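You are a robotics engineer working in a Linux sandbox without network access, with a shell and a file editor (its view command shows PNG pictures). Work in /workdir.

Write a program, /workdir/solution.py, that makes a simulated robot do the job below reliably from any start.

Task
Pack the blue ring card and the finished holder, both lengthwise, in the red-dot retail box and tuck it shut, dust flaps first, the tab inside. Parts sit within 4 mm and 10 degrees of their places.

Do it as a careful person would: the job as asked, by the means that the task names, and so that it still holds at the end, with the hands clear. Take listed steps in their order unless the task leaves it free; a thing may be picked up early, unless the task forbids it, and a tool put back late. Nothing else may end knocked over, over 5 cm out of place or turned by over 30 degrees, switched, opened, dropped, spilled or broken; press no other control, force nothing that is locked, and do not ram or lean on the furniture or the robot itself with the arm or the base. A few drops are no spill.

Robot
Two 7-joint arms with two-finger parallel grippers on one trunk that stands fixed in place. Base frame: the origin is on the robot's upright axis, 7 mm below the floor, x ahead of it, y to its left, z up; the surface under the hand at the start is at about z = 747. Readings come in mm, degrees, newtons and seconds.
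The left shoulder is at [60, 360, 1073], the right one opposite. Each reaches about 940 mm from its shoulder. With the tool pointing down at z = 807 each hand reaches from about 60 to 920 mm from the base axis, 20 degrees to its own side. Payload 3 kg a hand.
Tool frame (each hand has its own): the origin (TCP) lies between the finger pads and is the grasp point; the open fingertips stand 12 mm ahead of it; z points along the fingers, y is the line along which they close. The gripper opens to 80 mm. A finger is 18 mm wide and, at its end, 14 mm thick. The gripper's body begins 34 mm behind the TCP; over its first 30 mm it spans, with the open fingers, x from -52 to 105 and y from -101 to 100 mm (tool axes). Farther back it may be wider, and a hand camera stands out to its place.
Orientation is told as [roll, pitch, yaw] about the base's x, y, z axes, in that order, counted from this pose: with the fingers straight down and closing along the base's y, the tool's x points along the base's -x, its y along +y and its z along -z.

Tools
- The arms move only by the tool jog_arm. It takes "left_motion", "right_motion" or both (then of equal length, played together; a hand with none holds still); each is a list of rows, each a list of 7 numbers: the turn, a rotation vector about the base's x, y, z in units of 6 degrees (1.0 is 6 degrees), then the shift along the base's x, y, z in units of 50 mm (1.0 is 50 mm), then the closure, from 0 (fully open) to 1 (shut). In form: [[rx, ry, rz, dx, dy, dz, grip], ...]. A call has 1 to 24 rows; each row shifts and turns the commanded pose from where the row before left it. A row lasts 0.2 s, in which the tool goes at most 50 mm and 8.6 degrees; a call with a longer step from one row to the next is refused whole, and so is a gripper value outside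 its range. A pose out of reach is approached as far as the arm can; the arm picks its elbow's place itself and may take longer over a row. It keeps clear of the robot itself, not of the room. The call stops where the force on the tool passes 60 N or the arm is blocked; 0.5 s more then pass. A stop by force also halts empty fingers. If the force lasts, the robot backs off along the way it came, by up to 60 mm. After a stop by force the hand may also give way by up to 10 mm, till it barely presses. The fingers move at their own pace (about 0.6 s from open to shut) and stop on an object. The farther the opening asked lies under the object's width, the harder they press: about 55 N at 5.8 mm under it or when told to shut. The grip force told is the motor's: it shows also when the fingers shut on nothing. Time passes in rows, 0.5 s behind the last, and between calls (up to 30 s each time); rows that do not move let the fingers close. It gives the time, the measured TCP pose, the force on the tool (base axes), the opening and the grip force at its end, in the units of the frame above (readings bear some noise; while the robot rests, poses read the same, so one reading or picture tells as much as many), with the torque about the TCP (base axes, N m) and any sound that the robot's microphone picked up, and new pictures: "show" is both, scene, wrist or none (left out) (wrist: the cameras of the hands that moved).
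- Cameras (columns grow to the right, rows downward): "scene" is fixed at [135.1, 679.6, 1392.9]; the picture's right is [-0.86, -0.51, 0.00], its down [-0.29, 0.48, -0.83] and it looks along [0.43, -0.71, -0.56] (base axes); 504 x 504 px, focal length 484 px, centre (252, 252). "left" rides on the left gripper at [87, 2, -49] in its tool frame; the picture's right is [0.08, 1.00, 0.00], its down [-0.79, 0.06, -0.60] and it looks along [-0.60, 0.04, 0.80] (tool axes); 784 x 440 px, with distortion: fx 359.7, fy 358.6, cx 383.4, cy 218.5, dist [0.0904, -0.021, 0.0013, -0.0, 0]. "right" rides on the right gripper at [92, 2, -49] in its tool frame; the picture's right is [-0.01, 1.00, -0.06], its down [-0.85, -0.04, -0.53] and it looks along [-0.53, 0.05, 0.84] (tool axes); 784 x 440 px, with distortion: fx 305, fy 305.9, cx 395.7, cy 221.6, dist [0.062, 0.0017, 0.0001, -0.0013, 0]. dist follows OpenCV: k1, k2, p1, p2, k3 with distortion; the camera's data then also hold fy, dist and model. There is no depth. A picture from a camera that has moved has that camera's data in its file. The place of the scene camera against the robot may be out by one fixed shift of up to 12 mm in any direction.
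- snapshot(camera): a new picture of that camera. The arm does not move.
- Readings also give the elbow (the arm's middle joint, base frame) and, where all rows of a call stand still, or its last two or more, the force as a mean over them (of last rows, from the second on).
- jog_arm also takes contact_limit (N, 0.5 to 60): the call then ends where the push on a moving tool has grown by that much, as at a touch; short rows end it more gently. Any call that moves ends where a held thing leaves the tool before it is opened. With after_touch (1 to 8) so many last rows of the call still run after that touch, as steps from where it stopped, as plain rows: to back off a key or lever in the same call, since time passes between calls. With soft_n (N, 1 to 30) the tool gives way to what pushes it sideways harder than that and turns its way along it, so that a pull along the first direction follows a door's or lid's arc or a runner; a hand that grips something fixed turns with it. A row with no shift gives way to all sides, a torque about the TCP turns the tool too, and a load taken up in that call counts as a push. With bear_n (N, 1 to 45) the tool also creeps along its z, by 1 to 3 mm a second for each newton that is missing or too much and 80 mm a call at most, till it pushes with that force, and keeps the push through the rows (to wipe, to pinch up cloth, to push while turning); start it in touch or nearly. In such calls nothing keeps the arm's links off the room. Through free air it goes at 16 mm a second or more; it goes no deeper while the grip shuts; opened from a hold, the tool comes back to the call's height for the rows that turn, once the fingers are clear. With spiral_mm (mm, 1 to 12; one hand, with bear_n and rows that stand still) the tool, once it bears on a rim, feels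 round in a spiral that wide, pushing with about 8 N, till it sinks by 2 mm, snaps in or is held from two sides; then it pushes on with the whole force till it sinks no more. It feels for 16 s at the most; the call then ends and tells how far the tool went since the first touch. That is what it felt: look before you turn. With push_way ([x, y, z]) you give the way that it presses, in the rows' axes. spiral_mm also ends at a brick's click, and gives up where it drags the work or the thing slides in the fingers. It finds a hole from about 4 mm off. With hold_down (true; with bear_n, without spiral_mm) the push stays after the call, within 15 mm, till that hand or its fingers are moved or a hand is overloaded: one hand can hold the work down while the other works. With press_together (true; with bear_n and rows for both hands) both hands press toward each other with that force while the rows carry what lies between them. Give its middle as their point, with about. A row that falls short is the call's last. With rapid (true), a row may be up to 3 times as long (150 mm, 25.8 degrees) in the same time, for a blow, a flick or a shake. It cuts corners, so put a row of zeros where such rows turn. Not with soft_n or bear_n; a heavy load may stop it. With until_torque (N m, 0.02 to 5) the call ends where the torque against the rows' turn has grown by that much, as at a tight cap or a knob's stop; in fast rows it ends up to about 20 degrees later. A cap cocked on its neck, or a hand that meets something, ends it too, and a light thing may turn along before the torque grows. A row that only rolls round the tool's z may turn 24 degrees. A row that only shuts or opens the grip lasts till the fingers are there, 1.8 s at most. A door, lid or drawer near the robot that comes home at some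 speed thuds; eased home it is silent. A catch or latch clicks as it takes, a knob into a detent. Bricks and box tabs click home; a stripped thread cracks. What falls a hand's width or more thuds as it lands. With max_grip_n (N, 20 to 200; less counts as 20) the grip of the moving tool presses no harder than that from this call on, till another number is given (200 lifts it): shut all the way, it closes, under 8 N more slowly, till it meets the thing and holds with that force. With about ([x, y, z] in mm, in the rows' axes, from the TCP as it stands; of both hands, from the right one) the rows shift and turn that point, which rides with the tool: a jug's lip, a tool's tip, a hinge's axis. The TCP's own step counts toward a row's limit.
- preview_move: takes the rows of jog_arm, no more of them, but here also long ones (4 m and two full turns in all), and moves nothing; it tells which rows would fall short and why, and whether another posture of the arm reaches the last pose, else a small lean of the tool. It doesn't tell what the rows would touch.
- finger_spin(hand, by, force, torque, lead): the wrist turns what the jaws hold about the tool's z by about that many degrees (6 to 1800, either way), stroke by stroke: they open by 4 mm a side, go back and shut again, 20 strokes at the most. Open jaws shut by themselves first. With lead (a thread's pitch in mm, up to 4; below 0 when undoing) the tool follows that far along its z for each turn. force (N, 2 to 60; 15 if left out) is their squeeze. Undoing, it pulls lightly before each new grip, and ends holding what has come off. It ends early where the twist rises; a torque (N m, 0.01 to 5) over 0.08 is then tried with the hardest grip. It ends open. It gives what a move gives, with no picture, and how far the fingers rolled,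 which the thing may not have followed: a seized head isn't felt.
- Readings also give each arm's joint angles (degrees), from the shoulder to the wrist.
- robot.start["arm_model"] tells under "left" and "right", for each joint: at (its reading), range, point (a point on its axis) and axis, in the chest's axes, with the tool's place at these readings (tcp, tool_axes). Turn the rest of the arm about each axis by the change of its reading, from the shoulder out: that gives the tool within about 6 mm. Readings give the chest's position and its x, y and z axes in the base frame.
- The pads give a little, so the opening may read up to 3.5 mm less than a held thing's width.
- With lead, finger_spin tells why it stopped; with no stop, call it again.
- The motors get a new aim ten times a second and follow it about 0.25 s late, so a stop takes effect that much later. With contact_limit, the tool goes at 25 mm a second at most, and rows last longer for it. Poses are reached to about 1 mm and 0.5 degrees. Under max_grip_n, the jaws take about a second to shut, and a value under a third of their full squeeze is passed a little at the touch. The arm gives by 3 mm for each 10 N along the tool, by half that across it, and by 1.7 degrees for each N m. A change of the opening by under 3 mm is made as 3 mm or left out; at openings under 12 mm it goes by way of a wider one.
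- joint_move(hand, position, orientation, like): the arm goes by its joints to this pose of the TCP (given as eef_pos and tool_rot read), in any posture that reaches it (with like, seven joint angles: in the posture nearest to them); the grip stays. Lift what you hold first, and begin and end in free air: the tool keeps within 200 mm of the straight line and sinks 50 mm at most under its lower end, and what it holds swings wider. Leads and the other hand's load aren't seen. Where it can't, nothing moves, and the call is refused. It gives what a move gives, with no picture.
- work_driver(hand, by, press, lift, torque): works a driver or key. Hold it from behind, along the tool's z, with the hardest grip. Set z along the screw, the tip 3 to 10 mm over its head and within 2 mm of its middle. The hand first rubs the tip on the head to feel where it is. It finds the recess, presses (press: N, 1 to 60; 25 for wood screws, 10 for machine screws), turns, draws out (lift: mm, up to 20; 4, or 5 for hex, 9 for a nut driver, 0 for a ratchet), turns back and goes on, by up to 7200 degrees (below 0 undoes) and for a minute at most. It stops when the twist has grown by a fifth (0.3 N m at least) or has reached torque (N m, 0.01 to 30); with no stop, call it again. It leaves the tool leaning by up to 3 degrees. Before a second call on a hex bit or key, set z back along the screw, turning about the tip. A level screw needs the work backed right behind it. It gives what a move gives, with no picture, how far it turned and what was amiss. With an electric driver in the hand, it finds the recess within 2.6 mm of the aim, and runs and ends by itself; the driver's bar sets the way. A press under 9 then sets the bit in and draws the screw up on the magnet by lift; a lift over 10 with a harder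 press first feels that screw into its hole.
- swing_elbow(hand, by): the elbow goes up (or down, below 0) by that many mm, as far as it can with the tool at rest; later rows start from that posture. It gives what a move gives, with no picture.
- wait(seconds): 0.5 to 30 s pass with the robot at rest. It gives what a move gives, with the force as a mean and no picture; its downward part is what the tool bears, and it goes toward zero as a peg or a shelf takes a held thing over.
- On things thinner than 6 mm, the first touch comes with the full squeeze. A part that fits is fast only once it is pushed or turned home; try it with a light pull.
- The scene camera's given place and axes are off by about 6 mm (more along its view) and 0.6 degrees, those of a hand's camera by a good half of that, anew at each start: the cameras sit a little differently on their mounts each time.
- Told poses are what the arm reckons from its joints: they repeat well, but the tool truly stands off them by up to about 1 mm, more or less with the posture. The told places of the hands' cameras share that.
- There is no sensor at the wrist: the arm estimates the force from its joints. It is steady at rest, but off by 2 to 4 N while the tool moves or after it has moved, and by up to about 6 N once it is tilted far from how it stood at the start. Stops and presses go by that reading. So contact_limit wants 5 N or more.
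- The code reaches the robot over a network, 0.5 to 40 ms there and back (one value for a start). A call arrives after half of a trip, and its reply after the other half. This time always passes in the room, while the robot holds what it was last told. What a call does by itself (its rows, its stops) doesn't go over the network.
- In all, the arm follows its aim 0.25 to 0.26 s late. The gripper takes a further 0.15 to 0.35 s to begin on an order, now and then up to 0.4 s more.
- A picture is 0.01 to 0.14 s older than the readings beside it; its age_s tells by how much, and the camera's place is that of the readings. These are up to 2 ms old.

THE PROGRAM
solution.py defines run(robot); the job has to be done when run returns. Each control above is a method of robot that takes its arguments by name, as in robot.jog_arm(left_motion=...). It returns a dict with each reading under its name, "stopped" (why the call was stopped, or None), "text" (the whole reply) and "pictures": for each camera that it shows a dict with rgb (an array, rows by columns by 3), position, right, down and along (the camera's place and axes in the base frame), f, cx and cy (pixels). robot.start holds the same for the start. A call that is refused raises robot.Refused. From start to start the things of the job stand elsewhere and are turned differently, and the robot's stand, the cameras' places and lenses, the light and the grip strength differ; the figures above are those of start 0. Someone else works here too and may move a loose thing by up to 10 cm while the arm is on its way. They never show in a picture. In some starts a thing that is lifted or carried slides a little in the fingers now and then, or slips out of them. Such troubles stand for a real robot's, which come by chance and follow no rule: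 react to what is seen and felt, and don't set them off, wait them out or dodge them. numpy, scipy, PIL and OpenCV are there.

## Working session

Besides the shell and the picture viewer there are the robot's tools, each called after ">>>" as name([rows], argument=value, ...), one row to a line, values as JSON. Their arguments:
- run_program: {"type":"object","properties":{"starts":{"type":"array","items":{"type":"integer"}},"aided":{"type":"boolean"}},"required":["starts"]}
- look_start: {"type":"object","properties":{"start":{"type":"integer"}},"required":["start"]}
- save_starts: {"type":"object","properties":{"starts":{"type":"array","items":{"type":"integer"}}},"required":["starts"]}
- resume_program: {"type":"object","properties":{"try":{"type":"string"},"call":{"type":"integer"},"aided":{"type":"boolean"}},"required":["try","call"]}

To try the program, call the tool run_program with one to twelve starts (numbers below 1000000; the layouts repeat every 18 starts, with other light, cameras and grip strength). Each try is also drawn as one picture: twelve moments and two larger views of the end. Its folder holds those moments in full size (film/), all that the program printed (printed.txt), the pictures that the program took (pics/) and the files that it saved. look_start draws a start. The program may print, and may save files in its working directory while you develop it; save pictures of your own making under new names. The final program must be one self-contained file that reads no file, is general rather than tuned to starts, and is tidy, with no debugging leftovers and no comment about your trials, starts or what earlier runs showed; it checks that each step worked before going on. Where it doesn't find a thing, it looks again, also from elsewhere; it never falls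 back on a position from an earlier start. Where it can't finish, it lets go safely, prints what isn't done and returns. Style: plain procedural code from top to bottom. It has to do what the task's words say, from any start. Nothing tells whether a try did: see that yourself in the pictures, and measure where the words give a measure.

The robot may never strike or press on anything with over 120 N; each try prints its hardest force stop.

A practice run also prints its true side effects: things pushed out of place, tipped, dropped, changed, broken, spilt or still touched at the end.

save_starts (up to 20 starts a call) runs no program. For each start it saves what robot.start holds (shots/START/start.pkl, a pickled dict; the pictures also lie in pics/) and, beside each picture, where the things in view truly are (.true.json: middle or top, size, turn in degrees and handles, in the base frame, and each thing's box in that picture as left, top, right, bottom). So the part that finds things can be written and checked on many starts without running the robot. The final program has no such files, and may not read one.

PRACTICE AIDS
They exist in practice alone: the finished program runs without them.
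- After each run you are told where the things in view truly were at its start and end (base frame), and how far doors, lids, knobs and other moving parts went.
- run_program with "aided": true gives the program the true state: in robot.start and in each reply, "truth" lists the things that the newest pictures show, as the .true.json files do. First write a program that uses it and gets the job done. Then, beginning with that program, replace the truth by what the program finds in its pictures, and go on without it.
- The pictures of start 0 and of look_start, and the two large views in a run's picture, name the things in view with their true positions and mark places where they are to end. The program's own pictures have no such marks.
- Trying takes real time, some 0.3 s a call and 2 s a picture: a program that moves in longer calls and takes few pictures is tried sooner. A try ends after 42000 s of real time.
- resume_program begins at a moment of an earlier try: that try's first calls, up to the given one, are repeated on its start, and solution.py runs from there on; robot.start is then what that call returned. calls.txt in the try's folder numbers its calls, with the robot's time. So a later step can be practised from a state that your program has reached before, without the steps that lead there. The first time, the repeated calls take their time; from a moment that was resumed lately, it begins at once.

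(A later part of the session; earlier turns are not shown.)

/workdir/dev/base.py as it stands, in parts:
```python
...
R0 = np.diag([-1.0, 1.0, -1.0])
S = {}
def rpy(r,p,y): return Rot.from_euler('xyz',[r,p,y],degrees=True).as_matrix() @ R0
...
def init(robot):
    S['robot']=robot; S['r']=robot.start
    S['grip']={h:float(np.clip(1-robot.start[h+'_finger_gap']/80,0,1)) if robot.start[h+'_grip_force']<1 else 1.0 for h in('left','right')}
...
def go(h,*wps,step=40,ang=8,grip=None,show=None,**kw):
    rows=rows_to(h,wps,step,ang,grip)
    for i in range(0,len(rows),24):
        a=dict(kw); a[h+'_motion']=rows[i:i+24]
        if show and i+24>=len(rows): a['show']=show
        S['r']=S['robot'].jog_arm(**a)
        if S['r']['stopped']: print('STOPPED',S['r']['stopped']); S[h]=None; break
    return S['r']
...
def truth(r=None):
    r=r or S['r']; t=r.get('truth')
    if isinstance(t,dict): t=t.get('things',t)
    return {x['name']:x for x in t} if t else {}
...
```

>>> resume_program(try="006_start0", call=7, aided=true)

```text
start 0: the program ran to its end; ended at 95 s after 47 calls; force stops 0; side effects: none; picture: runs/007_start0/film.png
truly, at the start (base frame, mm): ring card middle [456.0, -157.0, 808.0], turned 90.0 degrees; finished holder middle [442.0, 237.0, 784.0], turned -142.0 degrees; red-dot retail box right dust flap middle [554.0, -35.0, 890.0], turned to 92.0 degrees (shut 0.0, open 90.0); red-dot retail box left dust flap middle [553.0, 126.0, 890.0], turned to 92.0 degrees (shut 0.0, open 90.0); red-dot retail box tuck tab middle [567.0, 45.0, 910.0], turned to 20.0 degrees (shut 90.0, open 22.0); red-dot retail box lid middle [567.0, 45.0, 893.0], turned to 100.0 degrees (shut 0.0, open 110.0); red-dot retail box middle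 [553.0, 45.0, 820.0], turned -90.0 degrees; packing pallet middle [514.0, 45.0, 772.0], turned -90.0 degrees; blue-sealed box middle [771.0, 473.0, 814.0], turned -139.0 degrees; red-sealed box middle [731.0, 515.0, 814.0], turned -139.0 degrees; orange-sealed box middle [807.0, 428.0, 814.0], turned -139.0 degrees; green-sealed box middle [694.0, 560.0, 814.0], turned -139.0 degrees
truly, at the end (base frame, mm): ring card middle [550.0, 42.0, 811.0], turned 90.0 degrees; red-dot retail box tuck tab middle [576.0, 45.0, 908.0], turned to 27.0 degrees (shut 90.0, open 22.0); red-dot retail box lid middle [570.0, 45.0, 892.0], turned to 118.1 degrees (shut 0.0, open 110.0); red-dot retail box right dust flap middle [554.0, -29.0, 887.0], turned to 41.3 degrees (shut 0.0, open 90.0); red-dot retail box left dust flap middle [554.0, 119.0, 887.0], turned to 41.3 degrees (shut 0.0, open 90.0); red-dot retail box middle [554.0, 45.0, 820.0], turned -90.0 degrees; packing pallet middle [514.0, 45.0, 772.0], turned -90.0 degrees; retail box leaflet middle [845.0, 101.0, 879.0], turned -103.0 degrees
truly, parts that move: red-dot retail box right dust flap turns from 0 (shut) to 90 (open) degrees: 92 at the start, -0 to 92 on the way, 41.3 at the end; red-dot retail box left dust flap turns from 0 (shut) to 90 (open) degrees: 92 at the start, -0 to 92 on the way, 41.3 at the end; red-dot retail box tuck tab turns from 90 (shut) to 22 (open) degrees: 20 at the start, 20 to 64.3 on the way, 27 at the end; red-dot retail box lid turns from 0 (shut) to 110 (open) degrees: 100 at the start, 88 to 174.7 on the way, 118.1 at the end
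x [554.0, 45.0, 820.0] 0 
5 t 91.5 [580.5, 44.8, 898.7] F [-0.7, -0.6, 0.7] L 41.3 R 41.3 lid 118.4 tab 27.0 box [554.0, 45.0, 820.0] 0 
2 t 92.4 [580.7, 44.9, 896.2] F [0.0, 0.3, 0.6] L 41.3 R 41.3 lid 118.4 tab 27.0 box [554.0, 45.0, 820.0] 0 
0 t 93.2 [580.2, 44.7, 893.8] F [0.0, 0.3, -0.3] L 41.3 R 41.3 lid 118.4 tab 27.0 box [554.0, 45.0, 820.0] 0 
-2 t 93.9 [580.6, 44.9, 892.3] F [0.3, 0.0, 1.0] L 41.3 R 41.3 lid 118.2 tab 27.0 box [554.0, 45.0, 820.0] 0 
off t 95.2 [580.6, 45.0, 923.8] F [-0.2, -0.2, -2.0] L 41.3 R 41.3 lid 118.1 tab 27.0 box [554.0, 45.0, 820.0] 0 
 ('ring c', [550.0, 42.0, 811.0], 90.0, 6, [761.0, 860.0]) ('finish', [559.0, 45.0, 787.0], -91.0, 96, [755.0, 818.0])
```

```bash
cd /workdir; cat runs/007_start0/printed.txt | sed 's/\.0\([],]\)/\1/g; s/, /,/g'
```

```text
 t 19.1 [548.7,46,906.7] F [0.2,-0.6,3] L 91.9 R 91.9 lid 107.5 tab 60.7 box [555,45,820] 2 
back t 20.6 [558.2,45.6,904.9] F [0,-2.3,0.1] L 91.8 R 91.8 lid 114.0 tab 28.6 box [555,45,820] 3 
 ('ring c',[557,45,857],90,2,[808,907]) ('finish',[442,237,784],-142,91,[752,815])
open t 21.7 [558.2,45.8,905.1] F [0.1,-2.1,0.5] L 91.5 R 91.6 lid 138.0 tab 28.2 box [554,45,820] 2 
 ('ring c',[560,42,811],90,5,[762,860]) ('finish',[442,237,784],-142,91,[752,815])
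off t 24.9 [553.3,45.9,951.6] F [-0.3,0.5,-0.4] L 91.4 R 91.5 lid 114.7 tab 28.1 box [552,45,820] 0 
 ('ring c',[550,42,811],90,7,[761,860]) ('finish',[442,237,784],-142,91,[752,815])
 t 41.7 [550.1,6.7,896.1] F [1,-0.6,0.9] L 91.3 R 91.4 lid 167.4 tab 28.0 box [552,45,820] 1 
 ('ring c',[549,42,811],90,8,[762,860]) ('finish',[550,45,866],-90,90,[834,898])
open t 43.1 [549.7,6.9,895.1] F [0.3,0.2,1] L 91.2 R 91.3 lid 174.7 tab 28.0 box [554,45,820] 0 
 ('ring c',[550,42,811],90,6,[761,860]) ('finish',[558,45,787],-90,96,[755,818])
off t 45.0 [549.7,7.6,950.7] F [2,0.5,-0.8] L 91.2 R 91.3 lid 138.2 tab 28.0 box [553,45,820] 0 
 ('ring c',[550,42,811],90,6,[761,860]) ('finish',[558,45,787],-90,96,[755,818])
lifted t 53.8 [551,107.1,943.9] F [-0.3,1.1,-1.8] L 41.0 R 91.1 lid 138.1 tab 27.9 box [554,45,820] 0 
lifted t 60.5 [551.4,-17,943.8] F [-0.2,0.1,-0.8] L 41.2 R 41.1 lid 137.8 tab 27.7 box [554,45,820] 0 
 ('ring c',[550,42,811],90,6,[761,860]) ('finish',[558,45,787],-91,96,[755,818])
20 t 66.1 [548.7,44.8,920.4] F [0.8,-0.3,-0.1] L 41.2 R 41.3 lid 113.0 tab 27.7 box [554,45,820] 0 
16 t 67.1 [544.2,45.2,919.9] F [0.7,-0.2,-0.5] L 41.2 R 41.3 lid 102.5 tab 27.7 box [554,45,820] 0 
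12 t 68.0 [540.3,44.9,920.1] F [1.2,-0.4,-0.1] L 41.3 R 41.3 lid 94.0 tab 27.7 box [554,45,820] 0 
9 t 68.7 [537.7,45,919.9] F [1.3,-0.8,-0.5] L 41.3 R 41.3 lid 88.0 tab 27.7 box [554,45,820] 0 
lid up t 71.8 [594.9,45.5,938.4] F [-0.6,1,-0.5] L 41.3 R 41.3 lid 106.7 tab 27.6 box [554,45,820] 0 
 ('ring c',[550,42,811],90,6,[761,860]) ('finish',[558,45,787],-91,96,[755,818])
(16,37) t 72.6 [594.9,45.3,930.6] F [0.4,0.8,0.8] L 41.3 R 41.3 lid 106.7 tab 27.6 box [554,45,820] 0 
(15.5,33) t 73.7 [594.9,45.2,927] F [0.4,-0.2,1.3] L 41.3 R 41.3 lid 109.7 tab 32.7 box [554,45,820] 0 
(14,30) t 74.6 [592.4,45.1,923.4] F [2.1,-0.4,3.1] L 41.3 R 41.3 lid 117.2 tab 64.3 box [554,45,820] 0 
(13.5,26) t 75.8 [592.2,45.1,919.4] F [1,-0.3,2.2] L 41.3 R 41.3 lid 118.4 tab 27.0 box [554,45,820] 0 
(13,23) t 76.7 [592.1,44.9,916.8] F [1,0.6,3.1] L 41.3 R 41.3 lid 118.4 tab 27.0 box [554,45,820] 0 
(65,22) t 77.6 [589.9,44.8,914.8] F [-0.2,0.7,1.8] L 41.3 R 41.3 lid 118.4 tab 27.0 box [554,45,820] 0 
(50,22) t 78.8 [584.9,45.6,912.1] F [0.9,0.6,0.6] L 41.3 R 41.3 lid 118.4 tab 27.0 box [554,45,820] 0 
(36,22) t 79.9 [581.5,44.7,908.5] F [1.2,0.8,1] L 41.3 R 41.3 lid 118.4 tab 27.0 box [554,45,820] 0 
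(28,21.5) t 80.8 [579.9,44.9,905] F [0.9,1.1,0.3] L 41.3 R 41.3 lid 118.4 tab 27.0 box [554,45,820] 0 
(22,20.5) t 81.7 [580,44.7,902.8] F [0.6,0.7,-0.3] L 41.3 R 41.3 lid 118.4 tab 27.0 box [554,45,820] 0 
(16,20) t 82.7 [579.8,44.7,901] F [0,-0.4,-0.7] L 41.3 R 41.3 lid 118.4 tab 27.0 box [554,45,820] 0 
(10,20) t 83.6 [579.5,45.6,898.2] F [1.3,-1.2,-0.5] L 41.3 R 41.3 lid 118.4 tab 27.0 box [554,45,820] 0 
(4,20.5) t 84.5 [578.5,45.4,896.2] F [1.2,0.2,-0.3] L 41.3 R 41.3 lid 118.4 tab 27.0 box [554,45,820] 0 
 ('ring c',[550,42,811],90,6,[761,860]) ('finish',[559,45,787],-91,96,[755,818])
released t 88.0 [563.6,44.9,898] F [0.9,0.4,0.4] L 41.3 R 41.3 lid 118.4 tab 27.0 box [554,45,820] 0 
 ('ring c',[550,42,811],90,6,[761,860]) ('finish',[559,45,787],-91,96,[755,818])
over t 90.2 [580.6,45.3,905.8] F [1.5,0.6,0.6] L 41.3 R 41.3 lid 118.4 tab 27.0 box [554,45,820] 0 
5 t 91.5 [580.5,44.8,898.7] F [-0.7,-0.6,0.7] L 41.3 R 41.3 lid 118.4 tab 27.0 box [554,45,820] 0 
2 t 92.4 [580.7,44.9,896.2] F [0,0.3,0.6] L 41.3 R 41.3 lid 118.4 tab 27.0 box [554,45,820] 0 
0 t 93.2 [580.2,44.7,893.8] F [0,0.3,-0.3] L 41.3 R 41.3 lid 118.4 tab 27.0 box [554,45,820] 0 
-2 t 93.9 [580.6,44.9,892.3] F [0.3,0,1] L 41.3 R 41.3 lid 118.2 tab 27.0 box [554,45,820] 0 
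off t 95.2 [580.6,45,923.8] F [-0.2,-0.2,-2] L 41.3 R 41.3 lid 118.1 tab 27.0 box [554,45,820] 0 
 ('ring c',[550,42,811],90,6,[761,860]) ('finish',[559,45,787],-91,96,[755,818])
                                                                                                                                                                                                                                                                                                                                                                                                                                                                                                                                                                                                                                                                                                                                                                                                                                                                                                                                                                                                                                                                                                                                                                                                                                                                                                                                                                                                                                                                                                                                                                                                                                                                                                                                                                                                                                                                        
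```

```bash
cd /workdir; cat > dev/rel.py <<'E'
def frame(T):
    b=T['red-dot retail box']; ax=T['red-dot retail box lid']['axis']
    yaw=0.5*(np.degrees(np.arctan2(-ax[0],ax[1]))+b['yaw']+90)
    s=(b['size'][0]+b['size'][2])/290
    return np.array([b['centre'][0],b['centre'][1],0.5*(b['foot_top_z'][1]+b['centre'][2]+62.5*s)]),yaw,s
def rel(tag='',h=None):
    T=S.setdefault('T',{}); T.update(truth()); o,yaw,s=S['F']; A=Rot.from_euler('z',yaw,degrees=True).as_matrix()
    b=T['red-dot retail box']; bc=np.array(b['centre']); out=f"{tag}: box {((bc-o)@A)[0]:.0f},{((bc-o)@A)[1]:.0f} t{b['tilt']}"
    for n in('ring card','finished holder'):
        if n in T:
            d=(np.array(T[n]['centre'])-bc)@A
            if abs(d[1])<40: out+=f" | {n.split()[1]} {d[0]:.1f},{d[1]:.1f},{d[2]:.0f} t{T[n]['tilt']} y{(T[n]['yaw']-b['yaw']+90)%180-90:.0f}"
    g=lambda n:T.get('red-dot retail box '+n,{}).get('now',-1)
    out+=f" | L{g('left dust flap'):.0f} R{g('right dust flap'):.0f} lid {g('lid'):.0f} tab {g('tuck tab'):.0f} {S['r'].get('heard','')}"
    if h: out+=f" F{S['r'][h+'_contact_force']}"
    print(out); return T
E
cat > dev/e7.py <<'E'
def run(robot):
    init(robot)
    rng=np.random.default_rng(int(abs(robot.start['left_eef_pos'][0])*10))
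    T=truth(); S['F']=o,yaw,s=frame(T); A=Rot.from_euler('z',yaw,degrees=True).as_matrix()
    W=lambda x,y,z:o+A@[x,y,z]
    if abs(robot.start['left_eef_pos'][0]-532.4)<0.2:
        go('left',((835,150,975),rpy(0,-10,-13)),show='wrist')
        go('left',((812,50,975),rpy(0,-10,-13)),show='wrist')
    go('left',(W(-50,300,200),rpy(0,0,-90)))
    R=rpy(0,0,yaw+90)
    go('right',(W(-6,0,150),R),(W(-6,0,50),R),grip=1)
    go('right',(W(-6,0,26),R),(W(8,0,24),R),(W(24,0,20),R),(W(32,0,16),R),(W(32,0,10),R),*[(W(32,0,10),R)]*4,step=6); rel('lid pressed','right')
    go('right',(W(20,0,25),R),(W(0,0,40),R),(W(0,0,120),R),step=10); T=rel('lid free')
    S['F']=o,yaw,s=frame(T)
    c=T['ring card']; R=rpy(0,0,c['yaw']); c=np.array(c['centre'])+[0,0,50*s]
    go('right',(c+[0,0,140],R),(c+[0,0,30],R),grip=0.6)
    T=rel('card'); c=T['ring card']; R=rpy(0,0,c['yaw']); c=np.array(c['centre'])+[0,0,50*s]
    go('right',(c+[0,0,30],R),(c+[0,0,2],R),step=15)
    go('right',(c+[0,0,2],R),grip=1,max_grip_n=40)
    go('right',(c+[0,0,40],R),(c+[0,0,175],R),step=20)
    foot=rng.choice([1,2.5,4]); tilt=rng.choice([0,2,4]); tz=26; tx=foot+np.radians(tilt)*100*s
    print('foot',foot,'tilt',tilt,'s',s)
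    R=A@rpy(0,tilt,0)@R0@rpy(0,0,90)
    go('right',(W(tx-foot,0,150),R),step=25)
    go('right',(W(tx-foot,0,70),R),(W(tx,0,tz),R),(W(tx,0,tz),R),step=10); rel('card held','right')
    go('right',*[(W(tx,0,tz),R)]*8,grip=1-12.5/80); rel('open')
    go('right',(W(tx,0,100),R),(W(-50,-300,200),rpy(0,0,90))); T=rel('off')
    def hp(T):
        y=T['finished holder']['yaw']; y=(y+270)%360-270; u=np.array([np.cos(np.radians(y)),np.sin(np.radians(y)),0])
        h=np.array(T['finished holder']['centre'])+39*s*u; h[2]=o[2]-(125-56)*s
        return h,y
    h,y=hp(T); flip=180 if y<-150 else 0; R=rpy(0,0,y+flip)
    go('left',(h+[0,0,170],rpy(0,0,(y+flip-90)/2)),(h+[0,0,130],R),(h+[0,0,40],R),grip=0.6)
    h,y=hp(rel('holder')); R=rpy(0,0,y+flip)
    go('left',(h+[0,0,40],R),(h+[0,0,0],R),step=15)
    go('left',(h+[0,0,0],R),grip=1,max_grip_n=50)
    go('left',(h+[0,0,40],R),(h+[0,0,185],R),step=20)
    R=rpy(0,0,yaw-90+flip); hx=-4.5
    go('left',(W(hx,-39*s,115),R),step=25)
    go('left',(W(hx,-39*s,18),R),(W(hx,-39*s,18),R),step=10); rel('holder held','left')
    go('left',*[(W(hx,-39*s,18),R)]*8,grip=1-12.5/80); rel('open')
    go('left',(W(hx,-39*s,70),R),step=20)
    R=rpy(0,0,yaw)
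    P=lambda x,y,z:(W(x,y,z+12),R)
    go('left',P(0,105,60),grip=1)
    for k in (1,-1):
        e=82.5*s
        go('left',P(-2,k*(e+23),50),P(-2,k*(e+23),8),step=30)
        go('left',P(-2,k*(e-3),8),P(-2,k*(e-9),3),P(-1,k*(e-19),2),*[P(-1,k*(e-19),-1)]*5,step=6)
        go('left',P(-2,k*(e-19),50),step=20)
    rel('flaps')
    R=rpy(0,0,yaw-90)
    E=lambda x,z:(W(x+25,0,z+11.8),R)
    go('left',E(-5,50),grip=1-50/80)
    go('left',E(-5,18),E(-30,18),E(7-50,18),E(7-50,18),step=5); rel('lid pushed')
    go('left',E(-30,18),E(-30,45),E(16,45),step=8); T=rel('lid up')
    la=np.radians(T['red-dot retail box lid']['now']); ta=la-np.radians(T['red-dot retail box tuck tab']['now'])
    H=(np.array(T['red-dot retail box lid']['pivot'])-o)@A
    tip=np.array([H[0],0.5])+22.4*s*np.array([-np.cos(la),np.sin(la)])+12.5*s*np.array([-np.cos(ta),np.sin(ta)])
    go('left',E(tip[0]+4.5,tip[1]+3),step=5)
    go('left',E(tip[0]+4.5,tip[1]-1),step=1.5); rel('touch','left')
    go('left',E(13,28*s),step=1.5); rel('a','left')
    go('left',E(12,23*s),step=1.5); rel('b','left')
    for a,rho in ((50,22),(36,22),(28,21.5),(22,20.5),(16,20),(10,20),(4,20.5)):
        go('left',E(s*(20.3-rho*np.cos(np.radians(a))),1.5+s*rho*np.sin(np.radians(a))),step=1.5); rel((a,rho),'left')
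    go('left',E(-15,4),step=0.7); T=rel('released')
    if T['red-dot retail box lid']['now']<30:
        go('left',E(-15,25),E(2,25),E(2,12),step=8); rel('over')
        for z in (2,0,-2):
            go('left',E(2,z),step=2); rel(z,'left')
    go('left',E(-5,50),step=8); rel('off')
    print(' '*1800)
E
cat dev/base.py dev/rel.py dev/e7.py > solution.py
```

```text
(no output)
```

>>> run_program(starts=[0,1,3,7,8], aided=true)

```text
start 0: the program ran to its end; ended at 107 s after 49 calls; force stops 0; side effects: none; picture: runs/008_start0/film.png
truly, at the start (base frame, mm): ring card middle [456.0, -157.0, 808.0], turned 90.0 degrees; finished holder middle [442.0, 237.0, 784.0], turned -142.0 degrees; red-dot retail box right dust flap middle [554.0, -35.0, 890.0], turned to 92.0 degrees (shut 0.0, open 90.0); red-dot retail box left dust flap middle [553.0, 126.0, 890.0], turned to 92.0 degrees (shut 0.0, open 90.0); red-dot retail box tuck tab middle [567.0, 45.0, 910.0], turned to 20.0 degrees (shut 90.0, open 22.0); red-dot retail box lid middle [567.0, 45.0, 893.0], turned to 100.0 degrees (shut 0.0, open 110.0); red-dot retail box middle [553.0, 45.0, 820.0], turned -90.0 degrees; packing pallet middle [514.0, 45.0, 772.0], turned -90.0 degrees; blue-sealed box middle [771.0, 473.0, 814.0], turned -139.0 degrees; red-sealed box middle [731.0, 515.0, 814.0], turned -139.0 degrees; orange-sealed box middle [807.0, 428.0, 814.0], turned -139.0 degrees; green-sealed box middle [694.0, 560.0, 814.0], turned -139.0 degrees
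truly, at the end (base frame, mm): ring card middle [556.0, 44.0, 811.0], turned 90.0 degrees; red-dot retail box tuck tab middle [557.0, 45.0, 909.0], turned to 31.2 degrees (shut 90.0, open 22.0); red-dot retail box lid middle [562.0, 45.0, 893.0], turned to 82.8 degrees (shut 0.0, open 110.0); red-dot retail box right dust flap middle [553.0, -29.0, 887.0], turned to 42.6 degrees (shut 0.0, open 90.0); red-dot retail box left dust flap middle [552.0, 119.0, 887.0], turned to 42.5 degrees (shut 0.0, open 90.0); red-dot retail box middle [552.0, 45.0, 820.0], turned -90.0 degrees; packing pallet middle [514.0, 45.0, 772.0], turned -90.0 degrees; retail box leaflet middle [845.0, 101.0, 879.0], turned -103.0 degrees
truly, parts that move: red-dot retail box right dust flap turns from 0 (shut) to 90 (open) degrees: 92 at the start, 3.2 to 92 on the way, 42.6 at the end; red-dot retail box left dust flap turns from 0 (shut) to 90 (open) degrees: 92 at the start, 3 to 92 on the way, 42.5 at the end; red-dot retail box tuck tab turns from 90 (shut) to 22 (open) degrees: 20 at the start, -0 to 102.7 on the way, 31.2 at the end; red-dot retail box lid turns from 0 (shut) to 110 (open) degrees: 100 at the start, 16.2 to 175 on the way, 82.8 at the end
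-4.0,-1.0,-34 t80 y1 | L20 R20 lid 33 tab 103  F[-1.0, 1.0, 3.6]
released: box 0,0 t0 | card 6.0,-1.0,-9 t3 y0 | holder -2.0,-1.0,-33 t84 y1 | L9 R9 lid 16 tab 35 thud
over: box 0,0 t0 | card 1.0,-1.0,-9 t3 y0 | holder -6.0,-1.0,-33 t94 y0 | L42 R42 lid 83 tab 31 
2: box 0,0 t0 | card 4.0,-1.0,-9 t0 y0 | holder -4.0,-1.0,-33 t90 y0 | L42 R42 lid 83 tab 31  F[0.2, -0.3, 2.4]
0: box 0,0 t0 | card 4.0,-1.0,-9 t0 y0 | holder -4.0,-1.0,-33 t90 y0 | L42 R42 lid 83 tab 31  F[-0.1, 0.7, 2.7]
-2: box 0,0 t0 | card 4.0,-1.0,-9 t0 y0 | holder -4.0,-1.0,-33 t90 y0 | L42 R43 lid 83 tab 31  F[-0.9, -0.9, 3.8]
off: box 0,0 t0 | card 4.0,-1.0,-9 t0 y0 | holder -4.0,-1.0,-33 t90 y0 | L42 R43 lid 83 tab 31

start 1: the program ran to its end; ended at 100 s after 47 calls; force stops 0; side effects: none; picture: runs/008_start1/film.png
truly, at the start (base frame, mm): ring card middle [414.0, -111.0, 794.0], turned 85.0 degrees; finished holder middle [443.0, 254.0, 771.0], turned 19.0 degrees; red-dot retail box left dust flap middle [532.0, 146.0, 872.0], turned to 92.0 degrees (shut 0.0, open 90.0); red-dot retail box right dust flap middle [518.0, -5.0, 872.0], turned to 92.0 degrees (shut 0.0, open 90.0); red-dot retail box tuck tab middle [538.0, 69.0, 891.0], turned to 20.0 degrees (shut 90.0, open 22.0); red-dot retail box lid middle [537.0, 69.0, 875.0], turned to 100.0 degrees (shut 0.0, open 110.0); green-sealed box middle [614.0, 495.0, 804.0], turned -85.0 degrees; red-sealed box middle [672.0, 498.0, 804.0], turned -85.0 degrees; red-dot retail box middle [524.0, 70.0, 806.0], turned -95.0 degrees; blue-sealed box middle [729.0, 506.0, 804.0], turned -85.0 degrees; packing pallet middle [487.0, 74.0, 761.0], turned -95.0 degrees; ribbed foam stand middle [701.0, 503.0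, 753.0], turned -85.0 degrees
truly, at the end (base frame, mm): finished holder middle [520.0, 73.0, 774.0], turned -95.0 degrees; red-dot retail box lid middle [524.0, 70.0, 865.0], turned to -0.0 degrees (shut 0.0, open 110.0); red-dot retail box tuck tab middle [514.0, 71.0, 858.0], turned to 87.7 degrees (shut 90.0, open 22.0); red-dot retail box left dust flap middle [530.0, 137.0, 863.0], turned to 0.9 degrees (shut 0.0, open 90.0); red-dot retail box middle [524.0, 70.0, 806.0], turned -95.0 degrees; packing pallet middle [487.0, 74.0, 761.0], turned -95.0 degrees; retail box leaflet middle [806.0, 43.0, 869.0], turned -99.0 degrees; green-sealed box middle [614.0, 495.0, 804.0], turned -85.0 degrees
truly, parts that move: red-dot retail box left dust flap turns from 0 (shut) to 90 (open) degrees: 92 at the start, -0 to 92 on the way, 0.9 at the end; red-dot retail box right dust flap turns from 0 (shut) to 90 (open) degrees: 92 at the start, -0 to 92 on the way, 0.9 at the end; red-dot retail box tuck tab turns from 90 (shut) to 22 (open) degrees: 20 at the start, -0 to 116.1 on the way, 87.7 at the end; red-dot retail box lid turns from 0 (shut) to 110 (open) degrees: 100 at the start, -0 to 175 on the way, -0 at the end
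holder -5.2,1.6,-31 t81 y1 | L12 R12 lid 21 tab 112  F[-2.9, 1.4, 0.3]
released: box -1,-0 t0 | card 6.0,0.5,-9 t3 y0 | holder -3.3,2.7,-32 t91 y0 | L13 R13 lid 23 tab 103 
over: box -1,-0 t0 | card 6.0,0.5,-9 t3 y0 | holder -3.3,2.7,-32 t91 y0 | L13 R13 lid 23 tab 103 
2: box -1,-0 t0 | card -0.1,1.0,-9 t4 y0 | holder -4.2,2.6,-32 t92 y0 | L2 R2 lid 1 tab 89 thud F[0.6, -0.1, -1.5]
0: box 0,0 t0 | card -3.1,0.7,-9 t6 y0 | holder -6.2,2.5,-32 t95 y0 | L1 R1 lid -0 tab 88  F[-1.2, 1.3, 1.8]
-2: box -1,-0 t0 | card -2.1,0.8,-9 t6 y0 | holder -5.2,2.5,-32 t95 y0 | L1 R1 lid -0 tab 88  F[-0.6, 2.0, 6.0]
off: box 0,0 t0 | card 5.0,0.4,-9 t3 y0 | holder -4.2,2.6,-32 t91 y0 | L1 R1 lid -0 tab 88

start 3: the program ran to its end; ended at 100 s after 47 calls; force stops 0; side effects: none; picture: runs/008_start3/film.png
truly, at the start (base frame, mm): ring card middle [398.0, -226.0, 799.0], turned 93.0 degrees; finished holder middle [365.0, 147.0, 776.0], turned 170.0 degrees; red-dot retail box left dust flap middle [481.0, 50.0, 878.0], turned to 92.0 degrees (shut 0.0, open 90.0); red-dot retail box tuck tab middle [498.0, -27.0, 898.0], turned to 20.0 degrees (shut 90.0, open 22.0); red-dot retail box lid middle [497.0, -27.0, 881.0], turned to 100.0 degrees (shut 0.0, open 110.0); red-dot retail box right dust flap middle [488.0, -106.0, 878.0], turned to 92.0 degrees (shut 0.0, open 90.0); retail box leaflet middle [736.0, -140.0, 873.0], turned -85.0 degrees; red-dot retail box middle [484.0, -28.0, 811.0], turned -87.0 degrees; green-sealed box middle [624.0, 380.0, 808.0], turned -47.0 degrees; packing pallet middle [447.0, -30.0, 765.0], turned -87.0 degrees; red-sealed box middle [668.0, 418.0, 808.0], turned -47.0 degrees
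truly, at the end (base frame, mm): red-dot retail box lid middle [484.0, -28.0, 871.0], turned to -0.0 degrees (shut 0.0, open 110.0); red-dot retail box tuck tab middle [474.0, -28.0, 865.0], turned to 87.8 degrees (shut 90.0, open 22.0); red-dot retail box left dust flap middle [481.0, 41.0, 870.0], turned to 0.8 degrees (shut 0.0, open 90.0); red-dot retail box right dust flap middle [487.0, -97.0, 870.0], turned to 0.8 degrees (shut 0.0, open 90.0); red-dot retail box middle [484.0, -28.0, 811.0], turned -87.0 degrees; packing pallet middle [447.0, -30.0, 765.0], turned -87.0 degrees; retail box leaflet middle [736.0, -140.0, 873.0], turned -85.0 degrees; rework pallet middle [661.0, -10.0, 555.0], turned -87.0 degrees; green-sealed box middle [624.0, 380.0, 808.0], turned -47.0 degrees
truly, parts that move: red-dot retail box left dust flap turns from 0 (shut) to 90 (open) degrees: 92 at the start, -0 to 92 on the way, 0.8 at the end; red-dot retail box tuck tab turns from 90 (shut) to 22 (open) degrees: 20 at the start, -0 to 109.5 on the way, 87.8 at the end; red-dot retail box lid turns from 0 (shut) to 110 (open) degrees: 100 at the start, -0 to 175 on the way, -0 at the end; red-dot retail box right dust flap turns from 0 (shut) to 90 (open) degrees: 92 at the start, -0 to 92 on the way, 0.8 at the end
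0 | holder -4.8,5.2,-32 t79 y0 | L13 R13 lid 22 tab 104  F[-1.8, -0.8, 2.2]
released: box 0,0 t0 | card 6.0,-0.3,-9 t4 y0 | holder -2.8,4.1,-32 t83 y0 | L13 R13 lid 23 tab 103 
over: box 0,0 t0 | card 6.0,-0.3,-9 t4 y0 | holder -2.8,4.1,-32 t83 y0 | L13 R13 lid 23 tab 103 
2: box 0,0 t0 | card 3.0,-0.1,-9 t0 y0 | holder -5.8,4.3,-32 t90 y0 | L2 R2 lid 2 tab 90 thud F[0.5, 0.2, 1.3]
0: box 1,-0 t0 | card 2.0,-0.1,-9 t0 y0 | holder -6.8,4.3,-32 t90 y0 | L1 R1 lid -0 tab 88  F[0.0, 0.7, 4.7]
-2: box 1,-0 t0 | card 2.0,-0.1,-9 t0 y0 | holder -6.8,4.3,-32 t90 y0 | L1 R1 lid -0 tab 88  F[-0.4, 1.0, 7.8]
off: box 1,-0 t0 | card 2.0,-0.1,-9 t0 y0 | holder -6.8,4.3,-32 t90 y0 | L1 R1 lid -0 tab 88

start 7: the program ran to its end; ended at 97 s after 47 calls; force stops 0; side effects: none; picture: runs/008_start7/film.png
truly, at the start (base frame, mm): ring card middle [440.0, -191.0, 792.0], turned 89.0 degrees; finished holder middle [450.0, 192.0, 771.0], turned -91.0 degrees; red-dot retail box right dust flap middle [538.0, -77.0, 871.0], turned to 92.0 degrees (shut 0.0, open 90.0); red-dot retail box left dust flap middle [542.0, 78.0, 871.0], turned to 92.0 degrees (shut 0.0, open 90.0); red-dot retail box tuck tab middle [553.0, 0.0, 891.0], turned to 20.0 degrees (shut 90.0, open 22.0); red-dot retail box lid middle [553.0, 0.0, 874.0], turned to 100.0 degrees (shut 0.0, open 110.0); red-dot retail box middle [540.0, 0.0, 804.0], turned -91.0 degrees; packing pallet middle [502.0, 1.0, 758.0], turned -91.0 degrees; green-sealed box middle [653.0, 463.0, 801.0], turned -79.0 degrees
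truly, at the end (base frame, mm): ring card middle [539.0, -1.0, 795.0], turned 89.0 degrees; finished holder middle [545.0, 0.0, 772.0], turned -91.0 degrees; red-dot retail box lid middle [540.0, 0.0, 864.0], turned to -0.0 degrees (shut 0.0, open 110.0); red-dot retail box tuck tab middle [529.0, 0.0, 858.0], turned to 87.8 degrees (shut 90.0, open 22.0); red-dot retail box right dust flap middle [537.0, -69.0, 862.0], turned to 0.9 degrees (shut 0.0, open 90.0); red-dot retail box left dust flap middle [541.0, 69.0, 862.0], turned to 0.9 degrees (shut 0.0, open 90.0); red-dot retail box middle [539.0, 0.0, 804.0], turned -91.0 degrees; packing pallet middle [502.0, 1.0, 758.0], turned -91.0 degrees; retail box leaflet middle [826.0, 68.0, 866.0], turned -84.0 degrees
truly, parts that move: red-dot retail box right dust flap turns from 0 (shut) to 90 (open) degrees: 92 at the start, -0 to 92 on the way, 0.9 at the end; red-dot retail box left dust flap turns from 0 (shut) to 90 (open) degrees: 92 at the start, -0 to 92 on the way, 0.9 at the end; red-dot retail box tuck tab turns from 90 (shut) to 22 (open) degrees: 20 at the start, -0 to 115.8 on the way, 87.8 at the end; red-dot retail box lid turns from 0 (shut) to 110 (open) degrees: 100 at the start, -0 to 175 on the way, -0 at the end
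0,-9 t5 y0 | holder 4.0,0.1,-33 t85 y1 | L12 R12 lid 22 tab 112  F[-4.0, -0.7, 1.5]
released: box 0,0 t0 | card 0.0,-1.0,-9 t0 y0 | holder 6.0,0.1,-32 t90 y0 | L14 R14 lid 24 tab 103 
over: box 0,0 t0 | card 0.0,-1.0,-9 t0 y0 | holder 6.0,0.1,-32 t90 y0 | L14 R14 lid 24 tab 103 
2: box 0,0 t1 | card 1.0,-1.0,-9 t1 y0 | holder 7.0,0.2,-32 t89 y0 | L4 R4 lid 6 tab 93  F[1.1, -2.2, 0.2]
0: box 1,0 t1 | card 0.0,-1.0,-9 t1 y0 | holder 6.0,0.1,-32 t89 y0 | L1 R1 lid 0 tab 88 thud F[0.7, -2.0, 0.6]
-2: box 1,0 t1 | card 0.0,-1.0,-9 t1 y0 | holder 6.0,0.1,-32 t89 y0 | L1 R1 lid -0 tab 88  F[0.6, -1.5, 3.6]
off: box 0,0 t0 | card 0.0,-1.0,-9 t0 y0 | holder 6.0,0.1,-32 t90 y0 | L1 R1 lid -0 tab 88

start 8: the program ran to its end; ended at 100 s after 47 calls; force stops 0; side effects: none; picture: runs/008_start8/film.png
truly, at the start (base frame, mm): ring card middle [485.0, -307.0, 793.0], turned 84.0 degrees; finished holder middle [525.0, 84.0, 768.0], turned -1.0 degrees; red-dot retail box left dust flap middle [613.0, -33.0, 876.0], turned to 92.0 degrees (shut 0.0, open 90.0); red-dot retail box right dust flap middle [597.0, -195.0, 876.0], turned to 92.0 degrees (shut 0.0, open 90.0); red-dot retail box tuck tab middle [619.0, -115.0, 897.0], turned to 20.0 degrees (shut 90.0, open 22.0); red-dot retail box lid middle [618.0, -115.0, 879.0], turned to 100.0 degrees (shut 0.0, open 110.0); green-sealed box middle [699.0, 314.0, 798.0], turned -101.0 degrees; red-sealed box middle [756.0, 302.0, 798.0], turned -101.0 degrees; red-dot retail box middle [604.0, -114.0, 805.0], turned -96.0 degrees; blue-sealed box middle [813.0, 293.0, 798.0], turned -101.0 degrees; orange-sealed box middle [870.0, 280.0, 798.0], turned -101.0 degrees; ribbed foam stand middle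 [785.0, 298.0, 748.0], turned -101.0 degrees
truly, at the end (base frame, mm): finished holder middle [611.0, -110.0, 772.0], turned -96.0 degrees; red-dot retail box lid middle [604.0, -114.0, 868.0], turned to -0.0 degrees (shut 0.0, open 110.0); red-dot retail box tuck tab middle [593.0, -113.0, 862.0], turned to 87.9 degrees (shut 90.0, open 22.0); red-dot retail box left dust flap middle [611.0, -42.0, 867.0], turned to 0.8 degrees (shut 0.0, open 90.0); red-dot retail box middle [603.0, -114.0, 805.0], turned -96.0 degrees; packing pallet middle [565.0, -110.0, 757.0], turned -96.0 degrees; retail box leaflet middle [844.0, -183.0, 864.0], turned -97.0 degrees
truly, parts that move: red-dot retail box left dust flap turns from 0 (shut) to 90 (open) degrees: 92 at the start, -0 to 92 on the way, 0.8 at the end; red-dot retail box right dust flap turns from 0 (shut) to 90 (open) degrees: 92 at the start, 0.5 to 92 on the way, 0.8 at the end; red-dot retail box tuck tab turns from 90 (shut) to 22 (open) degrees: 20 at the start, -0 to 112.9 on the way, 87.9 at the end; red-dot retail box lid turns from 0 (shut) to 110 (open) degrees: 100 at the start, -0 to 175 on the way, -0 at the end
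t6 y1 | holder 5.6,4.6,-34 t85 y1 | L14 R14 lid 24 tab 113  F[-2.6, 0.2, 1.2]
released: box 0,0 t0 | card 1.1,-0.9,-9 t0 y1 | holder 7.6,4.8,-33 t90 y0 | L12 R12 lid 22 tab 103 
over: box 0,0 t0 | card 1.1,-0.9,-9 t0 y1 | holder 7.6,4.8,-33 t90 y0 | L12 R12 lid 22 tab 103 
2: box 1,0 t1 | card 1.1,-0.9,-9 t1 y1 | holder 7.6,4.8,-33 t89 y0 | L1 R1 lid -0 tab 88 thud F[-0.9, -1.6, 0.0]
0: box 1,0 t1 | card 1.1,-0.9,-9 t1 y1 | holder 7.6,4.8,-33 t89 y0 | L1 R1 lid -0 tab 88  F[-1.1, -1.0, 2.7]
-2: box 1,0 t1 | card 1.1,-0.9,-10 t1 y1 | holder 7.6,4.8,-34 t89 y0 | L1 R1 lid -0 tab 88  F[-1.1, -0.4, 5.9]
off: box 0,0 t0 | card 1.1,-0.9,-9 t0 y1 | holder 7.6,4.8,-33 t90 y0 | L1 R1 lid -0 tab 88
```

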